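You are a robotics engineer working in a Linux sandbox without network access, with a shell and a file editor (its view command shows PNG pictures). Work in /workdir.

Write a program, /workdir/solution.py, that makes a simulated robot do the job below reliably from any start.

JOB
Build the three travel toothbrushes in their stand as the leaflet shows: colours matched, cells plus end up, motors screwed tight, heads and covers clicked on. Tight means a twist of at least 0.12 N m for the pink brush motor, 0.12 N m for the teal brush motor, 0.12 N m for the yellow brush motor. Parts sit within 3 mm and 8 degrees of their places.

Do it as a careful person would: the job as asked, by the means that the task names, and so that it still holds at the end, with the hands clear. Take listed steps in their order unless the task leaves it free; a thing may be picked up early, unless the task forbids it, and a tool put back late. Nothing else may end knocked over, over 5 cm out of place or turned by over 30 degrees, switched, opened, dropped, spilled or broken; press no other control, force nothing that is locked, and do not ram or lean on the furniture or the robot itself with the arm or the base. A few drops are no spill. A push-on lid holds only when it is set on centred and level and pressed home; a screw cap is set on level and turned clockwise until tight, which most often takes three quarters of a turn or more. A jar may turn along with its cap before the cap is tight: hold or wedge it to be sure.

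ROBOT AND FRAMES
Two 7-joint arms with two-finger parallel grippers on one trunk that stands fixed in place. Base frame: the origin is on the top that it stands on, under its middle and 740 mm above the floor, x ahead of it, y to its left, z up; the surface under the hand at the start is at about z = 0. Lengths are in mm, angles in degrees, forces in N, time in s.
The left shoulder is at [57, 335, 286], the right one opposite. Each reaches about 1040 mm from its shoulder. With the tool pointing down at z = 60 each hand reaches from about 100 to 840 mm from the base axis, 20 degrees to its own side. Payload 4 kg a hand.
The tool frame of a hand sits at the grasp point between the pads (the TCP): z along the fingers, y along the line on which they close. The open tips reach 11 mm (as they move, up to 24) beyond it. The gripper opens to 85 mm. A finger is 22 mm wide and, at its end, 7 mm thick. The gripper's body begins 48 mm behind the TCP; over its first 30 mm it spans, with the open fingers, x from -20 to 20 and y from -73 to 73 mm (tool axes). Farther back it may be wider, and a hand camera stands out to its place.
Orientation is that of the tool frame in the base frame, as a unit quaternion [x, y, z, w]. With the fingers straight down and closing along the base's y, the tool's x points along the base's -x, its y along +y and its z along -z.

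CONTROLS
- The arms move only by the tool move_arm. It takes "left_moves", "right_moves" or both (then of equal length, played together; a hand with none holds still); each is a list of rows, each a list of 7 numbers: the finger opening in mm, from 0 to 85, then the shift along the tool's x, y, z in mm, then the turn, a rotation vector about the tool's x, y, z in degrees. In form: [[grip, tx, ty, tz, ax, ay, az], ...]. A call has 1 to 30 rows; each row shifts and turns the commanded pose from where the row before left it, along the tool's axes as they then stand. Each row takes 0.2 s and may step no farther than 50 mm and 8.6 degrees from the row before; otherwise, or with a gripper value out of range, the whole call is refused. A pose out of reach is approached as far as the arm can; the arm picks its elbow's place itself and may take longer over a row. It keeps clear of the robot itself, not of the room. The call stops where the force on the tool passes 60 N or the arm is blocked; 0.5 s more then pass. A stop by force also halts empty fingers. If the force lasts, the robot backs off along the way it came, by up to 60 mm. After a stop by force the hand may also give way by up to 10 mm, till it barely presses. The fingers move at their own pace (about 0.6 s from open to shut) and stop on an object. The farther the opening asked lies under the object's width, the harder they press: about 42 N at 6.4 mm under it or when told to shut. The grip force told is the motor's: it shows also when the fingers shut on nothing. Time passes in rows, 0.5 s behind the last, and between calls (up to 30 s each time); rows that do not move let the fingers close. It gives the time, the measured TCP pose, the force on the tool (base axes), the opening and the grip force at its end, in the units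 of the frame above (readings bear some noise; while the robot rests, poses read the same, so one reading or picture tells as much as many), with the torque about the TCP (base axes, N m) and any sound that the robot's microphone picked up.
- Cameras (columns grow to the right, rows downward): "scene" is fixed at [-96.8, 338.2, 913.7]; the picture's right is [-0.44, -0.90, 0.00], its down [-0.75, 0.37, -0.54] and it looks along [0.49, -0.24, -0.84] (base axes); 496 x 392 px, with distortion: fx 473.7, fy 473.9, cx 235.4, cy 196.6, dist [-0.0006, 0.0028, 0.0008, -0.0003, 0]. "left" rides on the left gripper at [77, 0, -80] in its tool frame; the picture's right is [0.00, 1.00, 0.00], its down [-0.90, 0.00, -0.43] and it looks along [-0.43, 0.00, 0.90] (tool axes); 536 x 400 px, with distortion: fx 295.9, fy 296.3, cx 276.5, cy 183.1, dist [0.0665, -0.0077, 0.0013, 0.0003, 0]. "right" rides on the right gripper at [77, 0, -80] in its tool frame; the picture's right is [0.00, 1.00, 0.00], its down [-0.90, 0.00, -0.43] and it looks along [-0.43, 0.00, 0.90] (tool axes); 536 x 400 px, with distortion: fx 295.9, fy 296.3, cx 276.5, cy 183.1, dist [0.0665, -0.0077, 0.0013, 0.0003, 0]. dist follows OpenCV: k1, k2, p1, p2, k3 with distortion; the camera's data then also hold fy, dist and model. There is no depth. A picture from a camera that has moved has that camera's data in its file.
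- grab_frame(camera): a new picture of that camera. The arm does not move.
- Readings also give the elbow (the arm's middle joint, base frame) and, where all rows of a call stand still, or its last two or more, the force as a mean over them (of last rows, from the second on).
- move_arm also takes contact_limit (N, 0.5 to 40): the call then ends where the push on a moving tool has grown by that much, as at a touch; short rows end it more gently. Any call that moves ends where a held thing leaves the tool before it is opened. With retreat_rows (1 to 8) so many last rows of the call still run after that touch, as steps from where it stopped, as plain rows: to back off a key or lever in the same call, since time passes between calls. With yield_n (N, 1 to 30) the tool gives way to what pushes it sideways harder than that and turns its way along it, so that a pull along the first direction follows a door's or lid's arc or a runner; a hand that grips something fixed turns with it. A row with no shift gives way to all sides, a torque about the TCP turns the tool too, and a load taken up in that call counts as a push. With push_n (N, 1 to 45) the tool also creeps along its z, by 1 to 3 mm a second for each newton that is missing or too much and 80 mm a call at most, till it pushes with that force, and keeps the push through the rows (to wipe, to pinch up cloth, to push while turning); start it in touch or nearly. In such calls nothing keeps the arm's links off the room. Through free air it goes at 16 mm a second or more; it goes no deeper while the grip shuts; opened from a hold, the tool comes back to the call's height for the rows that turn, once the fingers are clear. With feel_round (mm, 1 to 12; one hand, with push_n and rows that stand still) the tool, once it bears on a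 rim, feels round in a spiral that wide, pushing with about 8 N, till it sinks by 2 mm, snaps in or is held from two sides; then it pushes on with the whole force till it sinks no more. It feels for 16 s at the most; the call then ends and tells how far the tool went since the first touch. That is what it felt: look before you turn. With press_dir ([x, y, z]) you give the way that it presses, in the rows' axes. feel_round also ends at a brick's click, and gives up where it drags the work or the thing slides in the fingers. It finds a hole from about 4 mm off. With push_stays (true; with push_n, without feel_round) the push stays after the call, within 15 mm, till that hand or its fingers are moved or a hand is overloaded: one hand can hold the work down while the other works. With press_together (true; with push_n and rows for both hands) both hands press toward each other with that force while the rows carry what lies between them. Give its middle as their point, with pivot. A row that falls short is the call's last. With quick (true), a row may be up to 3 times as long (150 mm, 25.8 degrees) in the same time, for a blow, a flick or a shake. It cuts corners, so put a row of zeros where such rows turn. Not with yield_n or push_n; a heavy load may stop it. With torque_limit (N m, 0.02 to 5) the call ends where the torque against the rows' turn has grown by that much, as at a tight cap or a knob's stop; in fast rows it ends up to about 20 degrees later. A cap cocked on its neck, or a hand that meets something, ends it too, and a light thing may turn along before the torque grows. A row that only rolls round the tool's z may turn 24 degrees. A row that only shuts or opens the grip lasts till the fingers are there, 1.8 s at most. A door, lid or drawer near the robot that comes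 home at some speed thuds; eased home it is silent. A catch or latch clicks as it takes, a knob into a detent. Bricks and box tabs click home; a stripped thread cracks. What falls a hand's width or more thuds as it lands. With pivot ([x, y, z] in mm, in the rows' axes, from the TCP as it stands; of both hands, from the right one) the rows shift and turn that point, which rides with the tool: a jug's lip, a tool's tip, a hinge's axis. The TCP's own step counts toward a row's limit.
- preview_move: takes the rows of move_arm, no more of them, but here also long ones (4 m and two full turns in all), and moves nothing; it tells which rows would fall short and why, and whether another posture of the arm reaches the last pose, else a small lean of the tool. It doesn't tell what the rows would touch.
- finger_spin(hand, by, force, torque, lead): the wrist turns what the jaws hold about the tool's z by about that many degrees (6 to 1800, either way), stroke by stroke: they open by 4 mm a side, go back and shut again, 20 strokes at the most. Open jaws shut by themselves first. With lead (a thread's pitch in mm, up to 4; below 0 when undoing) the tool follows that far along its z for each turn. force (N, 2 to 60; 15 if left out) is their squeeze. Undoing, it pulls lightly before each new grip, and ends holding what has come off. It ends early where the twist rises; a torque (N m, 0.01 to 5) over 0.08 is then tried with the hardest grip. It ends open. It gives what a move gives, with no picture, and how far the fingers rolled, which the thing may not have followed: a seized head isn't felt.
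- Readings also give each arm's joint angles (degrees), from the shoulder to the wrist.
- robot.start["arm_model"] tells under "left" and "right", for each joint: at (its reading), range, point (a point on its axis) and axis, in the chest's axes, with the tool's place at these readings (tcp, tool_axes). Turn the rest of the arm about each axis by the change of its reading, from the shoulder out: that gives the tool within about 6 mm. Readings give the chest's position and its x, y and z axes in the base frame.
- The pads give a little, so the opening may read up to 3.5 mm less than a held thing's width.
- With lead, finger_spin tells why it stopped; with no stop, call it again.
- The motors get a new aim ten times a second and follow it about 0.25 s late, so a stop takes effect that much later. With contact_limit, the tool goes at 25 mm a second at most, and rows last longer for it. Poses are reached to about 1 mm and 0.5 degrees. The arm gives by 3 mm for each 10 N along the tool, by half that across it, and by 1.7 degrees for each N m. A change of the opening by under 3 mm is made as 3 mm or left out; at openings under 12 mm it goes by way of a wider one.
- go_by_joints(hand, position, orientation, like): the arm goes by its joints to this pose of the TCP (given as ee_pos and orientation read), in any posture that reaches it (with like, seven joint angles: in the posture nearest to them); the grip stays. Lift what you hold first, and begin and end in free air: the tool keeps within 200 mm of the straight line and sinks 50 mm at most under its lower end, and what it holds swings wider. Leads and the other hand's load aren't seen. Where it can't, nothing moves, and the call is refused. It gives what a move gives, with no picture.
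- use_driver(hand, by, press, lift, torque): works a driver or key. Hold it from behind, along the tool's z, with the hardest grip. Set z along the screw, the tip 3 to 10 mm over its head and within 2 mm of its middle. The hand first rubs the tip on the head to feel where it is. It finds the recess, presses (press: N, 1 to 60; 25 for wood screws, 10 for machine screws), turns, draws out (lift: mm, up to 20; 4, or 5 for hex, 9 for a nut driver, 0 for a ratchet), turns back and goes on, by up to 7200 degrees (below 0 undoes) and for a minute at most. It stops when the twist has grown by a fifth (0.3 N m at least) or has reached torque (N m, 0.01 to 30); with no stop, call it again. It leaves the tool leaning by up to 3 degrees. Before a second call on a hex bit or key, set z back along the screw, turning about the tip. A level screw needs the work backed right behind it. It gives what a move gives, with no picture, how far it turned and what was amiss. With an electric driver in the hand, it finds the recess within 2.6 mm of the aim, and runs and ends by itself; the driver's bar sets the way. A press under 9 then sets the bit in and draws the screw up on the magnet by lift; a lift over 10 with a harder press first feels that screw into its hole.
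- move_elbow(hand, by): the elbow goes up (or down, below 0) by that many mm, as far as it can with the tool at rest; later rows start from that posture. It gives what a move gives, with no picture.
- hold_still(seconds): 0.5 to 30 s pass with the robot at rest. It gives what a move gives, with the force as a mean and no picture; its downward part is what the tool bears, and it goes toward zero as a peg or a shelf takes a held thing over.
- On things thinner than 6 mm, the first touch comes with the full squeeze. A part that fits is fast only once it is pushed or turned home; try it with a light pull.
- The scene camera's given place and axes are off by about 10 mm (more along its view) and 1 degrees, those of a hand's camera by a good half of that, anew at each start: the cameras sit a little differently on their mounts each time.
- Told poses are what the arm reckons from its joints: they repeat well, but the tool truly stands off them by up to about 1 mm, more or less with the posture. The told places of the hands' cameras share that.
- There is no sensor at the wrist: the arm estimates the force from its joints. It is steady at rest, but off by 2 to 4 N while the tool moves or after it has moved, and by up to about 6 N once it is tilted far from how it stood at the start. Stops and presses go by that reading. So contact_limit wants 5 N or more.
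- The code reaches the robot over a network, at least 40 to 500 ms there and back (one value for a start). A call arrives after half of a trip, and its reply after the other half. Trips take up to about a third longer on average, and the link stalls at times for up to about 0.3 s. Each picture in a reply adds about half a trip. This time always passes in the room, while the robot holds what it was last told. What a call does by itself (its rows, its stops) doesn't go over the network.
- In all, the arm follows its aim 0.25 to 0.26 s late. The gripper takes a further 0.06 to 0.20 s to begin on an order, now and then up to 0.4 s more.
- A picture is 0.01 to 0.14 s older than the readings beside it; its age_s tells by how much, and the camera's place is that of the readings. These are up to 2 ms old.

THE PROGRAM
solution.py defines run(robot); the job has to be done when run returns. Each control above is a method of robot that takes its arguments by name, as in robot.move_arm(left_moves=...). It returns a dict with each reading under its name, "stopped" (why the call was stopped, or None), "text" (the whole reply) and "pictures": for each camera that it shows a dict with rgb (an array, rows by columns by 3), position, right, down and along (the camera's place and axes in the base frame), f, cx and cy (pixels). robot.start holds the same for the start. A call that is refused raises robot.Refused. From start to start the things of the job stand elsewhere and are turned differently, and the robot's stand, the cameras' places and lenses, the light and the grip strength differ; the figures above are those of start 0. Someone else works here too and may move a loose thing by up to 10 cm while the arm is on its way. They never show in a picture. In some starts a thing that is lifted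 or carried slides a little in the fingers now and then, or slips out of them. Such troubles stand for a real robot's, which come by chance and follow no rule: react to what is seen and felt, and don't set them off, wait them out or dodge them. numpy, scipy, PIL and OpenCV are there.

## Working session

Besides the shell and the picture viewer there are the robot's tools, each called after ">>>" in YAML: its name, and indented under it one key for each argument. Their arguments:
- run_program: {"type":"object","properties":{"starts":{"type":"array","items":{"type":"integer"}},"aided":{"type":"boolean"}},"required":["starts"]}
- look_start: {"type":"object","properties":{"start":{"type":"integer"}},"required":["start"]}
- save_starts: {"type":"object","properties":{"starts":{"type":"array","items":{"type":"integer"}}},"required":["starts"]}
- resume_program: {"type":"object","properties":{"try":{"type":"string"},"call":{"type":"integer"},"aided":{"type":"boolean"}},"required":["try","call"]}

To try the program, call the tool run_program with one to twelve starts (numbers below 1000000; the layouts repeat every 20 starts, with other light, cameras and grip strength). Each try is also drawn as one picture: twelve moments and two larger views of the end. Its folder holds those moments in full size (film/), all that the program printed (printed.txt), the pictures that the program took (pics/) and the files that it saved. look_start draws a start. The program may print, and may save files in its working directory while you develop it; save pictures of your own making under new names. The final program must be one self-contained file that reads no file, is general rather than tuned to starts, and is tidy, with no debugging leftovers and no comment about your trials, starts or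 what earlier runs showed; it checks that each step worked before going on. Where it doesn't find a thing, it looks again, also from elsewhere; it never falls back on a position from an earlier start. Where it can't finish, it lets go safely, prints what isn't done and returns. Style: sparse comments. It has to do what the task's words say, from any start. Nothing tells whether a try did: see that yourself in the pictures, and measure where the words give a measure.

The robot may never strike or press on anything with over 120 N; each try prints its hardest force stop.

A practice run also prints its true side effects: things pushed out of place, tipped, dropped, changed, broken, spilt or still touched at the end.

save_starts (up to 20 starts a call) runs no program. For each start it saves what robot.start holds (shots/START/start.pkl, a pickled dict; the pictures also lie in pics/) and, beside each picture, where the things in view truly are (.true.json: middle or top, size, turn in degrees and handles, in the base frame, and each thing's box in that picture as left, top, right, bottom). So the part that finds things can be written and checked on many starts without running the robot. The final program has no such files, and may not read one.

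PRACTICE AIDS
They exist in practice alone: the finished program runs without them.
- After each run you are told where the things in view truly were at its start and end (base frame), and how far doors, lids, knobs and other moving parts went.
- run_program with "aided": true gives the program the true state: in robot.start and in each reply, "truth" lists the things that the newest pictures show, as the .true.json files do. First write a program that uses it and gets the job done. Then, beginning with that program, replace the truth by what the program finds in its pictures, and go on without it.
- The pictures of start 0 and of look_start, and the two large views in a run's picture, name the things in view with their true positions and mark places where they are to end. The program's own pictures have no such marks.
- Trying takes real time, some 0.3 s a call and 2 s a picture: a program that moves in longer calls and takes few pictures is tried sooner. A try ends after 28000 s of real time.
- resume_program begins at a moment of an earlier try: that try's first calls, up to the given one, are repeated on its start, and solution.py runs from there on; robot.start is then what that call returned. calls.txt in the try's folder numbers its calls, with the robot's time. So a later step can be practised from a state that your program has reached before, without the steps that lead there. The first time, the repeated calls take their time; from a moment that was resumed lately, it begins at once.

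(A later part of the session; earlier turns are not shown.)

```bash
cd /workdir; ls; wc -l src/*.py dev/*.py; cat src/a_geom.py src/b_view.py
```

```text
dev
pics
runs
shots
solution.py
src
src_old
start0
view
   79 src/a_geom.py
  124 src/b_view.py
  199 src/c_fit.py
   90 src/d_kin.py
   76 src/e_body.py
  289 src/f_find.py
  275 src/g_arm.py
  100 src/h_job.py
   53 dev/cal0.py
   13 dev/common.py
   10 dev/data.py
   23 dev/hooks.py
   74 dev/lab.py
   51 dev/lib0.py
   26 dev/meas.py
   15 dev/mont.py
   18 dev/sheet.py
   24 dev/t_col.py
   29 dev/t_find.py
   24 dev/t_fit.py
   23 dev/t_kin.py
    8 dev/tab.py
   12 dev/z.py
 1635 total
"""Builds the three travel toothbrushes in their stand, step by step as the leaflet shows.

Lengths are in mm. A pose is a point and a rotation matrix in the base frame.
"""
import itertools

import cv2
import numpy as np
from scipy.ndimage import map_coordinates
from scipy.optimize import least_squares
from scipy.spatial.distance import cdist
from scipy.spatial.transform import Rotation

UP = np.array([0.0, 0.0, 1.0])
COLOURS = ("pink", "teal", "yellow")


class Trouble(Exception):
    """A step that did not work out."""


def norm(v):
    return np.linalg.norm(v, axis=-1)


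def unit(v):
    v = np.asarray(v, float)
    return v / (np.linalg.norm(v, axis=-1, keepdims=True) + 1e-12)


def at(p, z):
    return np.array([p[0], p[1], z], float)


def ramp(x, zero, one):
    return np.clip((x - zero) / (one - zero), 0, 1)


def lattice(*axes):
    return np.stack(np.meshgrid(*axes, indexing="ij"), -1).reshape(-1, len(axes)).astype(float)


def heading(degrees):
    a = np.radians(degrees)
    return np.stack([np.cos(a), np.sin(a), 0 * a], -1)


def bearing(v):
    return float(np.degrees(np.arctan2(v[1], v[0])))


def turn(axis, degrees):
    return Rotation.from_rotvec(unit(axis) * degrees, degrees=True).as_matrix()


def angle(a, b):
    return float(np.degrees(np.arccos(np.clip(unit(a) @ unit(b), -1, 1))))


def across(axis):
    """Two unit vectors square to the axis and to each other."""
    u = unit(np.cross(UP if abs(axis[2]) < 0.9 else [0.0, 1.0, 0.0], axis))
    return u, np.cross(axis, u)


def hand_frame(yaw, lean=0.0):
    """Fingers down with the camera facing along yaw; a lean tips the fingers that way too."""
    ahead = heading(yaw)
    side = np.cross(UP, ahead)
    return turn(side, -lean) @ np.column_stack([-ahead, side, -UP])


def balls(points, radius):
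    points = np.reshape(points, (-1, 3))
    return np.column_stack([points, np.broadcast_to(radius, len(points))])


def rod(a, b, radius):
    return balls(np.linspace(a, b, 2 + int(norm(np.subtract(b, a)) / (0.6 * radius))), radius)


# ---------------------------------------------------------------- pictures

# Mixes of red, green and blue in which a colour's edges stand out.
CUES = {
    "pink": (1.0, -1.0, 0.0),
    "teal": (-1.0, 0.5, 0.5),
    "yellow": (0.4, 0.6, -1.0),
    "green": (-0.5, 1.0, -0.5),
    "dark": (-0.33, -0.33, -0.33),
}
# The hues at which a colour begins, is full, begins to fade and ends; and its saturation when solid.
TINTS = {
    "pink": ((305, 320, 360, 374), 0.40),
    "teal": ((120, 150, 195, 210), 0.55),
    "yellow": ((39, 44, 62, 70), 0.65),
    "green": ((95, 110, 148, 160), 0.42),
    "wood": ((16, 24, 44, 52), 0.27),
}


class View:
    """A picture with its camera; mount corrects the told camera pose (turn, shift)."""

    def __init__(self, pic, mount=np.zeros(6)):
        self.pic = pic
        self.rgb = pic["rgb"].astype(np.float32)
        self.size = np.array(self.rgb.shape[1::-1])
        u, _, vt = np.linalg.svd(np.column_stack([pic["right"], pic["down"], pic["along"]]))
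        self.told = u @ vt
        self.focal = np.array([pic["f"], pic.get("fy", pic["f"])])
        self.centre = np.array([pic["cx"], pic["cy"]])
        self.dist = np.asarray(pic.get("dist", np.zeros(5)), float)
        self.depth = np.full(self.rgb.shape[:2], 1e4, np.float32)
        self.remount(mount)
        sample = self.rgb[::4, ::4].reshape(-1, 3)
        top = sample.max(1)
        grey = sample[(top - sample.min(1) < 0.25 * top) & (top > 70) & (top < 250)]
        cast = np.median(grey / grey.mean(1, keepdims=True), 0) if len(grey) > 50 else np.ones(3)
        white = cast * max(np.percentile(sample.mean(1), 80), 120)
        self.hsv = cv2.split(cv2.cvtColor((self.rgb / white).astype(np.float32), cv2.COLOR_RGB2HSV))
        self.maps = {}

    def remount(self, mount):
        self.R = self.told @ Rotation.from_rotvec(mount[:3], degrees=True).as_matrix()
        self.eye = np.asarray(self.pic["position"], float) + self.told @ mount[3:]
        return self

    def project(self, points):
        c = (np.asarray(points, float) - self.eye) @ self.R
        depth = np.maximum(c[..., 2], 1.0)
        x, y = c[..., 0] / depth, c[..., 1] / depth
        k1, k2, p1, p2, k3 = self.dist
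        r2 = np.minimum(x * x + y * y, 2.0)
        f = 1 + r2 * (k1 + r2 * (k2 + r2 * k3))
        d = np.stack([x * f + 2 * p1 * x * y + p2 * (r2 + 2 * np.minimum(x * x, 2.0)),
                      y * f + p1 * (r2 + 2 * np.minimum(y * y, 2.0)) + 2 * p2 * x * y], -1)
        return d * self.focal + self.centre

    def rays(self, pixels):
        pixels = np.asarray(pixels, float)
        flat = ((pixels - self.centre) / self.focal).reshape(-1, 1, 2)
        xy = cv2.undistortPoints(flat, np.eye(3), self.dist).reshape(pixels.shape)
        return unit(np.concatenate([xy, np.ones_like(xy[..., :1])], -1) @ self.R.T)

    def read(self, image, pixels):
        ij = np.clip(np.rint(pixels), 0, self.size - 1).astype(int)
        return image[ij[..., 1], ij[..., 0]]

    def sees(self, points, pixels):
        inside = ((pixels > 3) & (pixels < self.size - 4)).all(-1)
        return inside & (norm(points - self.eye) < self.read(self.depth, pixels))

    def block(self, spheres, hulls=(), margin=3):
        """Notes what stands in the way: spheres in the room, and convex bodies right at the camera."""
        self.depth[:] = 1e4
        ahead = (spheres[:, :3] - self.eye) @ self.R[:, 2]
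        spheres, ahead = spheres[ahead > spheres[:, 3] + 5], ahead[ahead > spheres[:, 3] + 5]
        far, pixels = norm(spheres[:, :3] - self.eye), self.project(spheres[:, :3])
        size = self.focal[0] * spheres[:, 3] * np.sqrt(far / ahead) / ahead + 2
        for k in np.argsort(-far):
            if (abs(pixels[k] - self.size / 2) < self.size / 2 + size[k]).all():
                cv2.circle(self.depth, tuple(pixels[k].astype(int)), int(size[k]), far[k] - spheres[k, 3], -1)
        for corners in hulls:
            edge = cv2.convexHull(self.project(corners).astype(np.int32))
            cv2.fillConvexPoly(self.depth, edge, 0)
            cv2.polylines(self.depth, [edge], True, 0, 2 * margin)
        return self

    def cue(self, name):
        if ("cue", name) not in self.maps:
            self.maps["cue", name] = self.rgb @ np.float32(CUES[name])
        return self.maps["cue", name]

    def tint(self, name):
        """How much each pixel has of a colour, from 0 to 1."""
        if name not in self.maps:
            h, s, v = self.hsv
            if name == "dark":
                self.maps[name] = ramp(v, 0.6, 0.25)
            elif name == "black":
                self.maps[name] = ramp(v, 0.36, 0.28)
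            else:
                hues, solid = TINTS[name]
                right = np.interp(h, hues, (0, 1, 1, 0), period=360).astype(np.float32)
                self.maps[name] = right * ramp(s, 0.06, solid) * ramp(v, 0.08, 0.16)
        return self.maps[name]


def agreed(views, names, points, share=0.5):
    """How much of these colours points in the room have, in the share of the views that show the least."""
    keys = np.rint(points.reshape(-1, 3) / 1.5).astype(np.int64) @ [1, 4096, 4096 ** 2]
    _, first, back = np.unique(keys, return_index=True, return_inverse=True)
    spots = points.reshape(-1, 3)[first]
    values = np.full((len(views), len(spots)), np.inf, np.float32)
    for row, view in zip(values, views):
        pixels = view.project(spots)
        seen = view.sees(spots, pixels)
        row[seen] = np.max([view.read(view.tint(name), pixels[seen]) for name in names.split()], 0)
    count = np.isfinite(values).sum(0)
    used = np.arange(len(views))[:, None] < np.ceil(share * count)
    mean = np.where(used, np.sort(values, 0), 0).sum(0) / np.maximum(used.sum(0), 1)
    return (mean * (count >= min(2, len(views))))[back].reshape(points.shape[:-1])
```

```bash
cd /workdir; cat src/c_fit.py src/d_kin.py src/e_body.py
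```

```text
# ---------------------------------------------------------------- fitting round parts to pictures

class Shape:
    """A round part as a stack of cones (height, radius, height, radius, cue).

    The cue "own" is the part's colour, "clear" its see-through version, None anything else.
    Rims are further circles to be seen (height, radius, cue, 1 if the cue lies inside or else -1).
    """

    def __init__(self, cones, rims=()):
        self.cones, self.rims = cones, rims
        self.length = max((c[2] for c in cones), default=0)
        self.radius = max((max(c[1], c[3]) for c in cones if c[4]), default=0)
        self.middle = max((c[2] for c in cones if c[4]), default=0) / 2


SHAPES = {
    "socket": Shape([], [(0, 19.0, "own", 1), (0, 13.85, "own", -1)]),
    "handle": Shape([(0, 11.8, 44, 12.5, "own"), (44, 10.3, 58, 10.3, "own")], [(58, 7.7, "dark", 1)]),
    "cell": Shape([(0, 6.9, 34, 6.9, "dark"), (34, 6.9, 49, 6.9, "green"), (49, 6.9, 50, 6.9, None)]),
    "ring": Shape([(0.6, 13.4, 3.4, 13.4, "dark")], [(2.5, 10.0, "dark", -1)]),
    "motor": Shape([(0, 12.7, 41, 12.7, "own"), (41, 10.1, 49, 10.1, None), (49, 2, 63, 2, None)]),
    "head": Shape([(0, 5.7, 15, 5.8, "own"), (15, 5.8, 38, 3.0, "own"), (38, 3.0, 46, 3.0, None),
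                   (46, 8.0, 68, 8.0, None)]),
    "cover": Shape([(0, 12.8, 9, 12.8, "own"), (9, 12.6, 81, 12.6, "clear"), (81, 12.8, 84, 12.8, "own")]),
}


def circle(base, axis, height, radius, count):
    """Points round an axis, and the outward direction at each."""
    u, v = across(axis)
    a = np.linspace(0, 2 * np.pi, count, endpoint=False)[:, None]
    radial = np.cos(a) * u + np.sin(a) * v
    return base + height * axis + radius * radial, radial


def pierced(eye, points, base, axis, cone):
    """Where the line of sight through each point runs through the cone: in front of it, behind it."""
    h0, r0, h1, r1 = cone[:4]
    d = points - eye
    o = eye - base
    oh, dh = o @ axis, d @ axis
    dh = np.where(abs(dh) < 1e-6, 1e-6, dh)
    op, dp = o - oh * axis, d - dh[:, None] * axis
    ta, tb = (h0 - oh) / dh, (h1 - oh) / dh
    t = np.clip(-(dp @ op) / ((dp * dp).sum(1) + 1e-9), np.minimum(ta, tb), np.maximum(ta, tb))
    radius = r0 + (r1 - r0) * (oh + t * dh - h0) / (h1 - h0)
    hit = norm(op + t[:, None] * dp) < radius + 0.3
    return hit & (t <= 1), hit & (t > 1)


def outline(view, shape, base, axis, spacing=1.5):
    """The pieces of a part's outline: points, their pixels, the normals in the picture, and the cue."""
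    pieces = []

    def add(points, along, outward, cue, owner):
        for k, cone in enumerate(shape.cones):
            if k != owner and cone[4] != "clear" and len(points):
                front, behind = pierced(view.eye, points, base, axis, cone)
                keep = ~(front | (behind & (cone[4] in (cue, "green"))))
                points, along, outward = points[keep], along[keep], outward[keep]
        if len(points):
            p = view.project(points)
            t = unit(view.project(points + 0.1 * along) - p)
            n = np.stack([t[:, 1], -t[:, 0]], 1)
            n *= np.sign((n * (view.project(points + 0.1 * outward) - p)).sum(1))[:, None]
            pieces.append((points, p, n, cue))

    o = view.eye - base
    flat = o - (o @ axis) * axis
    for k, (h0, r0, h1, r1, cue) in enumerate(shape.cones):
        if cue in (None, "clear"):
            continue
        for h, r, end in ((h0, r0, -1), (h1, r1, 1)):
            points, radial = circle(base, axis, h, r, int(2 * np.pi * r / spacing))
            facing = (unit(view.eye - points) * radial).sum(1)
            end_seen = (o @ axis - h) * end > 0
            if end_seen and cue == "green" and end > 0:
                keep, outward = facing > 0.25, -radial
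            else:
                keep, outward = (facing < 0 if end_seen else facing > 0), radial
            if not (end_seen and end < 0 and k > 0):
                add(points[keep], np.cross(axis, radial)[keep], outward[keep], cue, k)
        c = (r0 + (r1 - r0) * (o @ axis - h0) / (h1 - h0)) / max(norm(flat), 1e-6)
        if abs(c) < 0.9:
            s = np.linspace(0, 1, max(2, int((h1 - h0) / spacing)) + 2)[1:-1, None]
            for way in (-1, 1):
                radial = c * unit(flat) + way * np.sqrt(1 - c * c) * np.cross(axis, unit(flat))
                a, b = base + h0 * axis + r0 * radial, base + h1 * axis + r1 * radial
                add(a + s * (b - a), np.tile(b - a, (len(s), 1)) / 50, np.tile(radial, (len(s), 1)), cue, k)
    for h, r, cue, sign in shape.rims:
        if o @ axis > h:
            points, radial = circle(base, axis, h, r, int(2 * np.pi * r / spacing))
            add(points, np.cross(axis, radial), sign * radial, cue, len(shape.cones) - 1)
    return pieces


def find_edges(image, pixels, normals, reach):
    """Along each normal, the offset and height of the steepest fall of the image."""
    s = np.arange(-reach - 3.0, reach + 3.01, 0.5)
    q = pixels[:, None] + s[None, :, None] * normals[:, None]
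    profile = map_coordinates(image, [q[..., 1], q[..., 0]], order=1, mode="nearest")
    fall, s = profile[:, :-4] - profile[:, 4:], s[2:-2]
    best = (fall * np.where(abs(s) <= reach, 1 - 0.4 * (s / reach) ** 2, 0)).argmax(1)
    height = fall[np.arange(len(best)), best]
    weight = np.clip(fall - 0.5 * height[:, None], 0, None) * (abs(s - s[best][:, None]) <= 2)
    return (weight * s).sum(1) / (weight.sum(1) + 1e-9), height


class Fit:
    """A part's pose from its outline in some views.

    spread holds how far the first guess may be off: shifts along, then turns about, the axes of
    frame. A seventh unknown is how much blur widens the part in the pictures.
    """

    def __init__(self, views, shape, colour, base, axis, spread, frame=np.eye(3), reach=8.0, pivot=None):
        base, axis = np.array(base, float), unit(axis)
        pivot = shape.middle if pivot is None else pivot
        spread = np.maximum(np.r_[spread, 0.15], 1e-3)
        self.moved, self.match, self.count, self.edges = np.zeros(7), 0.0, 0, []
        while True:
            centre = base + pivot * axis
            rows, gaps, found, self.edges = [], [], [], []
            for view in views:
                for points, pixels, normals, cue in outline(view, shape, base, axis):
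                    ok = view.sees(points, pixels)
                    if not ok.any():
                        continue
                    points, normals = points[ok], normals[ok]
                    pixels = pixels[ok]
                    gap, height = find_edges(view.cue(colour if cue == "own" else cue), pixels, normals, reach)
                    steps = list(frame.T) + [np.cross(np.radians(e), points - centre) for e in frame.T]
                    moves = view.project(np.array([points + 0.01 * d for d in steps])) - pixels
                    rows.append(np.vstack([(moves * normals).sum(2) / 0.01, np.ones(len(gap))]).T)
                    gaps.append(gap - self.moved[6])
                    found.append(height > 8)
                    self.edges.append([view] + [a[found[-1]] for a in (points, pixels + gap[:, None] * normals, normals)])
            if not rows:
                break
            rows, gaps, found = np.vstack(rows), np.concatenate(gaps), np.concatenate(found)
            step = np.zeros(7)
            for scale in (reach, reach / 2, reach / 4, reach / 4):
                weight = 2.0 * found / (1 + ((gaps - rows @ step) / scale) ** 2) ** 2 / max(1, reach / 2)
                normal = rows.T @ (rows * weight[:, None]) + np.diag(spread ** -2)
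                step = np.linalg.solve(normal, rows.T @ (weight * gaps) - self.moved / spread ** 2)
            self.moved += step
            axis = Rotation.from_rotvec(frame @ step[3:6], degrees=True).apply(axis)
            base = centre + frame @ step[:3] - pivot * axis
            self.count = len(gaps)
            self.match = float((found & (abs(gaps - rows @ step) < 0.9)).mean())
            if reach <= 2.0:
                break
            reach = max(2.0, reach * 0.62)
        self.base, self.axis = base, axis


def likeness(views, shape, colour, base, axis):
    """How well the colours in the pictures overlap with those that the part would show, from 0 to 1."""
    scores = []
    for view in views:
        rims = [view.project(np.vstack([circle(base, axis, h0, r0, 20)[0], circle(base, axis, h1, r1, 20)[0]]))
                for h0, r0, h1, r1, _ in shape.cones]
        middle = base + shape.middle * axis
        border = int(4 * view.focal[0] / norm(middle - view.eye)) + 1
        low = np.maximum(np.vstack(rims).min(0).astype(int) - border, 0)
        high = np.minimum(np.vstack(rims).max(0).astype(int) + border + 1, view.size)
        if (high - low < 5).any() or not view.sees(middle, view.project(middle)):
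            continue
        window = slice(low[1], high[1]), slice(low[0], high[0])

        def filled(pixels):
            mask = np.zeros((high - low)[::-1], np.uint8)
            return cv2.fillConvexPoly(mask, cv2.convexHull(np.int32((pixels - low) * 16)), 1, 8, 4) > 0

        drawn = {cue: np.zeros((high - low)[::-1], np.float32) for *_, cue in shape.cones if cue not in (None, "clear")}
        judged = np.zeros((high - low)[::-1], np.uint8)
        level = (view.eye - base) @ axis
        for cone, rim in sorted(zip(shape.cones, rims), key=lambda c: -abs(c[0][0] + c[0][2] - 2 * level)):
            mask = filled(rim)
            judged |= mask
            for cue, image in drawn.items():
                image[mask] = np.maximum(image[mask], 0.5) if cone[4] == "clear" else cone[4] == cue
        for h, r, cue, sign in shape.rims:
            if sign < 0:
                drawn[cue][filled(view.project(circle(base, axis, h, r, 20)[0]))] = 0
        judged = cv2.dilate(judged, cv2.getStructuringElement(cv2.MORPH_ELLIPSE, (2 * border + 1,) * 2)) > 0
        judged &= view.depth[window] > norm(middle - view.eye)
        both = either = 1e-6
        for cue, image in drawn.items():
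            seen = view.tint(colour if cue == "own" else cue)[window]
            if cue == "dark":
                seen = seen * (1 - view.tint("green")[window])
            image = cv2.GaussianBlur(image, (0, 0), 0.8)
            both, either = both + np.minimum(image, seen)[judged].sum(), either + np.maximum(image, seen)[judged].sum()
        scores.append(both / either)
    return float(np.mean(sorted(scores)[len(scores) // 4:])) if scores else 0.0


# ---------------------------------------------------------------- the arms' geometry

def spin(axis, degrees):
    """Rotation matrices about one axis for an array of angles."""
    a = np.radians(degrees)[..., None, None]
    k = np.cross(np.eye(3), axis)
    return np.eye(3) + np.sin(a) * k + (1 - np.cos(a)) * (k @ k)


def zyz(R, flip):
    """Euler angles about z, y, z; flip (1 or -1) is the sign of the middle one."""
    b = flip * np.arccos(np.clip(R[..., 2, 2], -1, 1))
    a = np.arctan2(flip * R[..., 1, 2], flip * R[..., 0, 2])
    c = np.arctan2(flip * R[..., 2, 1], -flip * R[..., 2, 0])
    return np.degrees(np.stack([a, b, c], -1))


class Chain:
    """Forward and inverse kinematics of one arm, for many postures at once."""

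    def __init__(self, start, side):
        model = start["arm_model"][side]
        chest, origin = np.array(start["chest axes"]).T, np.array(start["chest position"])
        self.low, self.high = np.array(model["range"], float).T
        self.axes = unit(np.array(model["axis"]) @ chest.T)
        self.points = np.array(model["point"]) @ chest.T + origin
        u, _, vt = np.linalg.svd(chest @ np.array(model["tool_axes"]).T)
        self.tcp, self.tool = chest @ model["tcp"] + origin, u @ vt
        points, axes, tcp, tool = self.forward(-np.array([model["at"]]))
        self.points, self.axes, self.tcp, self.tool = points[0], axes[0], tcp[0], tool[0]
        self.signs = np.sign([a[1 if k % 2 else 2] for k, a in enumerate(self.axes)])
        self.shoulder = at(self.points[0], self.points[1, 2])
        self.upper, self.fore = np.diff(self.points[1:6:2, 2])
        self.hand = self.tcp[2] - self.points[5, 2]

    def forward(self, q):
        """Points on the joints' axes, the axes, and the tool's pose."""
        R, shift = np.tile(np.eye(3), (len(q), 1, 1)), np.zeros((len(q), 3))
        points, axes = [], []
        for k in range(7):
            points.append(R @ self.points[k] + shift)
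            axes.append(R @ self.axes[k])
            R = R @ spin(self.axes[k], q[:, k])
            shift = points[k] - R @ self.points[k]
        return np.stack(points, 1), np.stack(axes, 1), R @ self.tcp + shift, R @ self.tool

    def follow(self, q, p, R, rounds=3):
        """The nearest postures that bring the tool to these poses, and whether they do."""
        for k in range(rounds + 1):
            points, axes, tcp, tool = self.forward(q)
            miss = np.concatenate([p - tcp, 300 * Rotation.from_matrix(R @ tool.transpose(0, 2, 1)).as_rotvec()], 1)
            if k == rounds:
                return q, norm(miss) < 1.0
            J = np.concatenate([np.cross(axes, tcp[:, None] - points), 300 * axes], 2)
            step = J @ np.linalg.solve(J.transpose(0, 2, 1) @ J + 25 * np.eye(6), miss[..., None])
            q = q + np.degrees(step[..., 0])

    def postures(self, p, R, swivels):
        """Postures for the poses, with the elbow swung from its highest by each swivel; and their poses' numbers."""
        wrist = p - self.hand * R[:, :, 2] - self.shoulder
        reach = norm(wrist)
        fold = (reach ** 2 - self.upper ** 2 - self.fore ** 2) / (2 * self.upper * self.fore)
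        pose, swivel = [g.ravel() for g in np.meshgrid(np.nonzero((fold > -0.85) & (fold < 0.985))[0], swivels)]
        if not len(pose):
            return np.zeros((0, 7)), pose
        wrist, reach, bend = wrist[pose], reach[pose, None], np.degrees(np.arccos(fold[pose]))
        line = wrist / reach
        top = unit(UP - line * line[:, 2:])
        a = np.radians(swivel)[:, None]
        out = np.cos(a) * top + np.sin(a) * np.cross(line, top)
        run = (reach ** 2 + self.upper ** 2 - self.fore ** 2) / (2 * reach)
        z = unit(run * line + np.sqrt(self.upper ** 2 - run ** 2) * out)
        y = self.signs[3] * unit(np.cross(z, line))
        upper = np.stack([np.cross(y, z), y, z], -1)
        fore = upper @ spin(self.axes[3], bend)
        rest = fore.transpose(0, 2, 1) @ R[pose] @ self.tool.T
        q = np.vstack([np.column_stack([zyz(upper, s), bend * self.signs[3], zyz(rest, w)])
                       for s, w in itertools.product((1, -1), repeat=2)]) * self.signs
        pose = np.tile(pose, 4)
        near = self.slack(q) > -4
        if not near.any():
            return q[near], pose[near]
        q, good = self.follow(q[near], p[pose[near]], R[pose[near]])
        good &= self.slack(q) > 0
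        return q[good], pose[near][good]

    def slack(self, q):
        return np.minimum(q - self.low, self.high - q).min(-1)


# ---------------------------------------------------------------- the robot's body

CAMERA = np.array([77.0, 0.0, -80.0])
LINK = 50.0
PARKED = np.array([8.0, -5.0, 0.0, 60.0, 0.0, 105.0, 90.0])
MARGINS = np.array([0.0, 1.0, 3.0, 3.0, 4.0, 4.0, 5.0, 5.0, 5.0])


def tip_reach(width):
    """How far the fingertips stand beyond the TCP."""
    return np.sqrt(57.0 ** 2 - (width / 2 - 5.5) ** 2) - 32.8


def hand_boxes(width):
    """The half of the hand on the tool's +y side, as boxes: low and high x, y and z."""
    tip, y = tip_reach(width), width / 2
    return np.array([
        [(-11, 11), (y, y + 8), (tip - 20, tip)],
        [(-12, 12), (y, y + 15), (tip - 38, tip - 20)],
        [(-14, 14), (y + 3, y + 32), (tip - 60, tip - 38)],
        [(-20, 20), (y + 6, max(66, y + 32)), (-52, tip - 60)],
        [(-20, 20), (0, 73), (-105, -48)],
        [(-40, 40), (0, 45), (-160, -78)],
        [(60, 102), (0, 15), (-112, -72)],
        [(30, 90), (0, 8), (-145, -100)],
        [(0, 90), (0, 46), (-170, -140)],
    ], float)


def finger_corners(width):
    corners = np.array([lattice(*box) for box in hand_boxes(width)[:3]])
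    return np.concatenate([corners, corners * [1, -1, 1]])


def mast():
    """The post between the arms."""
    foot = [circle(np.zeros(3), UP, z, 39, 24)[0] for z in (12, 30)]
    plate = lattice(np.linspace(-101, 57, 18), np.linspace(-22, 22, 6), [94])
    return np.vstack([balls(foot, 12.0), balls([0, 0, 55], 42.0), balls(plate, 10.0),
                      rod((-8, 0, 100), (-200, 0, 900), 22.0)])


def link_points(chain, q):
    """Points along the middle of the upper arm, the forearm and the wrist."""
    points, _, tcp, tool = chain.forward(q)
    joints = [np.broadcast_to(chain.shoulder, tcp.shape), points[:, 3], points[:, 5], tcp - 170 * tool[:, :, 2]]
    return np.concatenate([np.linspace(a, b, n + 1, axis=1)[:, 1:] for a, b, n in zip(joints, joints[1:], (9, 7, 3))], 1)


def hand_gaps(p, R, width, load, spheres, walls, most=40.0):
    """For poses of a hand with its load: the gap to spheres and walls, and its lowest point's height."""
    boxes = hand_boxes(width)
    middles, halves, radii = boxes.mean(2), np.diff(boxes)[..., 0] / 2, MARGINS
    if load is not None:
        held = load.spheres()[::2]
        held[:, 1] = abs(held[:, 1])
        middles, halves = np.vstack([middles, held[:, :3]]), np.vstack([halves, 0 * held[:, :3]])
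        radii = np.r_[radii, held[:, 3]]

    def farthest(direction):
        d = direction @ R
        d[:, 1] = abs(d[:, 1])
        return p @ direction + (d @ middles.T + abs(d) @ halves.T + radii).max(1)

    gap = np.min([np.full(len(p), most)] + [offset - farthest(normal) for normal, offset in walls], 0)
    i, j = np.nonzero(cdist(p - 55 * R[:, :, 2], spheres[:, :3]) - spheres[:, 3] < 150 + most)
    local = np.einsum("nk,nkl->nl", spheres[j, :3] - p[i], R[i]).astype(np.float32)
    local[:, 1] = abs(local[:, 1])
    pairs = np.full(len(i), np.inf, np.float32)
    for middle, half, radius in zip(np.float32(middles), np.float32(halves), np.float32(radii)):
        out = np.maximum(abs(local - middle) - half, 0)
        pairs = np.minimum(pairs, np.sqrt(np.einsum("nk,nk->n", out, out)) - radius)
    np.minimum.at(gap, i, pairs - spheres[j, 3])
    return gap, -farthest(-UP)
```

```bash
cd /workdir; cat src/f_find.py
```

```text
# ---------------------------------------------------------------- finding the stand and the furniture

DECK = 24.0
PITCH = 70.0


class Stand:
    """Where the stand is: the middle of its top, its heading, and its sockets' colours along that."""

    def __init__(self, middle, yaw, order):
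        self.middle, self.yaw, self.order = np.array(middle, float), yaw, order

    def socket(self, colour):
        return self.middle + (self.order.index(colour) - 1) * PITCH * heading(self.yaw)

    def under(self, points):
        return (abs((points - self.middle) @ turn(UP, self.yaw))[..., :2] < (108, 30)).all(-1)

    def spheres(self):
        local = lattice(np.linspace(-104, 104, 36), np.linspace(-26, 26, 9), [-4])
        return balls(self.middle + local @ turn(UP, self.yaw).T, 4.5)


def find_stand(views, near, span):
    """The best row of three coloured rings at the height of the stand's top, and its score."""
    axis = np.arange(-span, span + 1, 2.0)
    grid = lattice(near[0] + axis, near[1] + axis, [DECK])
    r = norm(lattice(*[np.arange(-26, 27, 2)] * 2)).reshape(27, 27)
    ring, rim = (r > 14) & (r < 19), (r > 22) & (r < 26)
    maps = {c: cv2.filter2D(agreed(views, c, grid).reshape(len(axis), -1), -1, ring / ring.sum() - rim / rim.sum())
            for c in COLOURS}
    yaws = np.arange(0, 180, 1.5)
    best = (-1.0, None)
    for order in itertools.permutations(COLOURS):
        cells = np.argsort(-maps[order[1]].ravel())[:150]
        ij = np.stack(np.divmod(cells, len(axis)))[:, :, None]
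        step = heading(yaws).T[:2, None] * PITCH / 2
        each = np.array([map_coordinates(maps[c], ij + k * step, order=1) for k, c in zip((-1, 0, 1), order)])
        score = (each.min(0) + each.mean(0)) / 2
        i, j = np.unravel_index(score.argmax(), score.shape)
        if score[i, j] > best[0]:
            best = (score[i, j], Stand(grid[cells[i]], yaws[j], order))
    return best


def calibrate(views, stand, mount):
    """How a hand's camera truly sits, from its views of the stand; also the stand and the misfit in pixels."""
    seen = []
    for view in views:
        score, here = find_stand([view.remount(mount)], stand.middle, 120)
        for colour in stand.order:
            guess = (here if score > 0.3 and norm(here.middle - stand.middle) < 25 else stand).socket(colour)
            fit = Fit([view], SHAPES["socket"], colour, guess, UP, (4, 4, 0.04 * norm(view.eye - guess), 0, 0, 0), reach=5)
            if fit.match > 0.7 and fit.count > 100:
                seen += [(view, colour, points - fit.base, pixels, normals) for _, points, pixels, normals in fit.edges]
    if len({id(s[0]) for s in seen}) < 2:
        return mount, stand, np.inf

    def misfit(x):
        now = Stand(x[6:9], x[9], stand.order)
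        gaps = [((view.remount(x[:6]).project(now.socket(colour) + offsets) - pixels) * normals).sum(1)
                for view, colour, offsets, pixels, normals in seen]
        return np.concatenate(gaps + [x[:3] / 0.8, x[3:6] / 5, [(x[8] - DECK) * 2]])

    x = np.r_[mount, stand.middle, stand.yaw]
    for scale in (2.0, 0.3):
        x = least_squares(misfit, x, loss="soft_l1", f_scale=scale).x
    return x[:6], Stand(x[6:9], x[9], stand.order), float(np.percentile(abs(misfit(x)), 85))


def matched_points(views):
    """Points in the room, from features that two views share."""
    sift, features, found = cv2.SIFT_create(contrastThreshold=0.02), [], [np.zeros((0, 3))]
    for view in views:
        grey = np.uint8(255 * np.clip(view.hsv[2] / 1.1, 0, 1))
        keys, words = sift.detectAndCompute(grey, np.uint8(view.depth > 0))
        if len(keys) > 1:
            features.append((view.eye, view.rays([k.pt for k in keys]), unit(np.sqrt(words))))
    for (eye_a, rays_a, words_a), (eye_b, rays_b, words_b) in itertools.combinations(features, 2):
        base = eye_b - eye_a
        likeness = words_a @ words_b.T
        likeness[abs(unit(np.cross(base, rays_a)) @ rays_b.T) > 0.012] = 0
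        first, second = np.argsort(-likeness, 1)[:, :2].T
        rows = np.arange(len(first))
        best, other = likeness[rows, first], likeness[rows, second]
        a, b = rays_a, rays_b[first]
        cos = (a * b).sum(1)
        far_a = (a @ base - cos * (b @ base)) / (1 - cos ** 2 + 1e-9)
        far_b = cos * far_a - b @ base
        good = (best > 0.9) & (1 - best < 0.6 * (1 - other)) & (cos < 0.985) & (np.minimum(far_a, far_b) > 100)
        found.append((eye_a + far_a[:, None] * a + eye_b + far_b[:, None] * b)[good] / 2)
    return np.vstack(found)


def find_leaflet(views):
    """The corners of the leaflet on its easel (foot, foot, top, top), or None."""
    points = matched_points(views)
    points = points[(points[:, 2] > 45) & (points[:, 2] < 380) & (norm(points[:, :2]) > 150)]
    if len(points) < 60:
        return None
    a, b, c = points[np.random.default_rng(0).integers(len(points), size=(3, 600))]
    normals = unit(np.cross(b - a, c - a))
    on = (abs(points @ normals.T - (a * normals).sum(1)) < 6) & (norm(normals[:, :2]) > 0.6)
    on = on[:, on.sum(0).argmax()]
    if on.sum() < max(60, 0.3 * len(points)):
        return None
    for _ in range(3):
        middle = points[on].mean(0)
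        normal = np.linalg.svd(points[on] - middle, full_matrices=False)[2][2]
        on = abs((points - middle) @ normal) < 7
    along, rise = across(normal)
    ends = np.percentile((points[on] - middle) @ along, (0.5, 99.5)) + (-25, 25)
    heights = np.array([0, np.percentile(points[on, 2], 99.5) + 22])
    return np.array([middle + s * along + (z - middle[2]) / rise[2] * rise for z in heights for s in ends])


def slab(corners, radius):
    """Spheres that fill a four-cornered sheet."""
    a, b, c, _ = corners
    st = lattice(*[np.linspace(0, 1, int(norm(e - a) / radius) + 2) for e in (b, c)])
    return balls(a + st @ [b - a, c - a], radius)


def ground_map(views, names, z, share, step):
    """The table's grid, and how much of these colours it has at a height."""
    xs, ys = np.arange(-250, 1050, step), np.arange(-750, 750, step)
    grid = lattice(xs, ys, [z]).reshape(len(xs), len(ys), 3)
    return grid, agreed(views, names, grid, share)


def opened(mask, size):
    disc = cv2.getStructuringElement(cv2.MORPH_ELLIPSE, (size, size))
    return cv2.morphologyEx(np.uint8(mask), cv2.MORPH_OPEN, disc)


def find_clutter(views):
    """Spheres over whatever big dark or green things stand on the table."""
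    grid, low = ground_map(views, "black green", 15, 0.5, 10)
    solid = opened((low > 0.5) & (ground_map(views, "black green", 45, 0.5, 10)[1] > 0.5), 6)
    feet = grid[::2, ::2][cv2.dilate(solid, np.ones((2, 2)))[::2, ::2] > 0]
    return balls(np.concatenate([feet + z * UP for z in (5, 35, 65)]), 22.0)


class Board:
    """A wooden tray with two rows of three pegs."""
    top = 8.0

    def __init__(self, middle, yaw):
        self.middle, self.R = at(middle, 0), turn(UP, yaw)
        self.pegs = self.middle + lattice([-58, 0, 58], [-26, 26], [0]) @ self.R.T

    def under(self, points):
        return (abs((points - self.middle) @ self.R)[..., :2] < (84, 49)).all(-1)

    def spheres(self):
        top = lattice(np.linspace(-80, 80, 24), np.linspace(-45, 45, 14), [4])
        return balls(self.middle + top @ self.R.T, 4.5)


def find_boards(views):
    grid, wood = ground_map(views, "wood", 8, 0.8, 2)
    count, labels = cv2.connectedComponents(opened(cv2.blur(wood, (5, 5)) > 0.45, 17))
    boards = []
    for k in range(1, count):
        middle, (a, b), yaw = cv2.minAreaRect(np.float32(grid[labels == k][:, :2]))
        if 130 < max(a, b) < 200 and 70 < min(a, b) < 125:
            boards.append(Board(middle, yaw + 90 * (a < b)))
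    return boards


# ---------------------------------------------------------------- finding the parts

class Part:
    """A part of a brush: the middle of its lower end and its axis, as last seen."""

    def __init__(self, kind, colour, base, axis, score=0.0):
        self.kind, self.colour, self.shape = kind, colour, SHAPES[kind]
        self.base, self.axis, self.score = base, axis, score
        self.name = f"{colour} {kind}" if colour else kind

    @property
    def middle(self):
        return self.base + self.shape.middle * self.axis

    @property
    def lying(self):
        return abs(self.axis[2]) < 0.7

    def spheres(self):
        if self.kind == "ring":
            return balls(circle(self.base, self.axis, 2, 11, 16)[0], 3.0)
        out = []
        for h0, r0, h1, r1, _ in self.shape.cones:
            r = max(r0, r1)
            ends = np.clip([h0, h1], 0.6 * r, self.shape.length - 0.6 * r)
            out.append(rod(*(self.base + h * self.axis for h in ends), r))
        return np.vstack(out)

    def moved(self, p, R):
        return Part(self.kind, self.colour, p + R @ self.base, R @ self.axis)

    def overlaps(self, other):
        a, b = self.spheres(), other.spheres()
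        return (norm(a[:, None, :3] - b[:, :3]) < 0.6 * (a[:, 3:] + b[:, 3])).any()

    def fitted(self, views, slack, reach, either_way=False):
        """The part as these views show it, scored; either_way also tries it end for end."""
        found = []
        for way in (1, -1)[:1 + either_way]:
            tilt = slack / 4
            fit = Fit(views, self.shape, self.colour, self.middle - way * self.shape.middle * self.axis,
                      way * self.axis, (slack, slack, slack / 4, tilt, tilt, 2 * slack), reach=reach)
            part = Part(self.kind, self.colour, fit.base, fit.axis)
            part.match, part.like = fit.match, likeness(views, self.shape, self.colour, fit.base, fit.axis)
            part.score = (part.match + part.like) / 2
            found.append(part)
        return max(found, key=lambda p: p.score)


def probes(shape, colour):
    """Points from a part's middle that must show a colour (to some degree), and points that must not."""
    if shape is SHAPES["ring"]:
        def around(r):
            return circle(np.zeros(3), UP, 0, r, 12)[0]
        return [("dark", 0.7, around(12))], ("dark", np.vstack([around(5), around(18)]))
    inside, names = [], set()
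    for h0, _, h1, _, cue in shape.cones:
        if cue and h1 - h0 > 5:
            name = colour if cue in ("own", "clear") else cue
            names.add(name)
            heights = np.arange(h0 + 3, h1 - 1, 5) - shape.middle
            inside.append((name, 0.4 if cue == "clear" else 0.8, lattice([0], [0], heights)))
    beside = [circle(np.zeros(3), UP, h * shape.middle, shape.radius + 6, 4)[0] for h in (-0.6, 0, 0.6)]
    ends = np.tile(lattice([0], [0], [-shape.middle - 8, shape.middle + 8]), (3, 1))
    return inside, (" ".join(names), np.vstack(beside + [ends]))


def propose(views, kind, colour, seeds, count):
    """The likeliest poses of a part that stands or lies on these points."""
    shape = SHAPES[kind]
    axes = [UP] if kind == "ring" else [UP, -UP] + list(heading(np.arange(0, 360, 15.0)))
    frames = np.array([np.vstack([across(a), a]) for a in axes])
    rest = [shape.middle] if kind == "ring" else [shape.middle, shape.length - shape.middle] + [shape.radius] * 24
    middles = seeds[:, None] + np.outer(rest, UP)
    inside, (names, outside) = probes(shape, colour)
    score = np.concatenate([np.minimum(agreed(views, name, middles[:, :, None] + points @ frames) / full, 1)
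                            for name, full, points in inside], 2).mean(2)
    i, j = np.nonzero(score > 0.45)
    if not len(i):
        return []
    middles, score = middles[i, j], score[i, j]
    score -= agreed(views, names, middles[:, None] + outside @ frames[j]).mean(1)
    out = []
    while len(out) < count and score.max() > 0.35:
        k = score.argmax()
        out.append(Part(kind, colour, middles[k] - shape.middle * axes[j[k]], axes[j[k]], score[k]))
        score[(norm(middles - middles[k]) < 18) & ((j < 2) == (j[k] < 2))] = 0
    return out


def find_parts(views, wanted, floor, near, span):
    """The parts of a list of (kind, colour) that these views show within a square of the table."""
    axis = np.arange(-span, span + 1, 3.0)
    grid = lattice(near[0] + axis, near[1] + axis, [0])
    grid[:, 2] = floor(grid)
    seeds, candidates = {}, []
    for kind, colour in set(wanted):
        name = colour or kind
        if name not in seeds and kind == "ring":
            ring = np.uint8(abs(norm(lattice(*[np.arange(-15, 16, 3)] * 2)) - 12) < 1.6).reshape(11, 11)
            levels = [grid, (grid + 9 * UP) * np.where(grid[:, 2:] == 8, 1, [1, 1, -9])]
            marks = [cv2.filter2D(agreed(views, "dark", g + 2 * UP).reshape(len(axis), -1), -1, ring / ring.sum())
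                     for g in levels]
            seeds[name] = np.vstack([g[(m.ravel() > 0.15) & (g[:, 2] >= 0)] for g, m in zip(levels, marks)])
        elif name not in seeds:
            seeds[name] = grid[agreed(views, colour or "dark green", grid + 6 * UP) > 0.2]
        if len(seeds[name]):
            for part in propose(views, kind, colour, seeds[name], 2 + 2 * wanted.count((kind, colour))):
                close = sorted((v for v in views if v.sees(part.middle, v.project(part.middle))),
                               key=lambda v: norm(v.eye - part.middle))[:6]
                candidates.append(part.fitted(close, 4, 4, either_way=kind != "ring"))
    left, found = list(wanted), []
    for part in sorted(candidates, key=lambda p: -p.score):
        if part.score > 0.4 and (part.kind, part.colour) in left and not any(map(part.overlaps, found)):
            left.remove((part.kind, part.colour))
            found.append(part)
    return found, candidates
```

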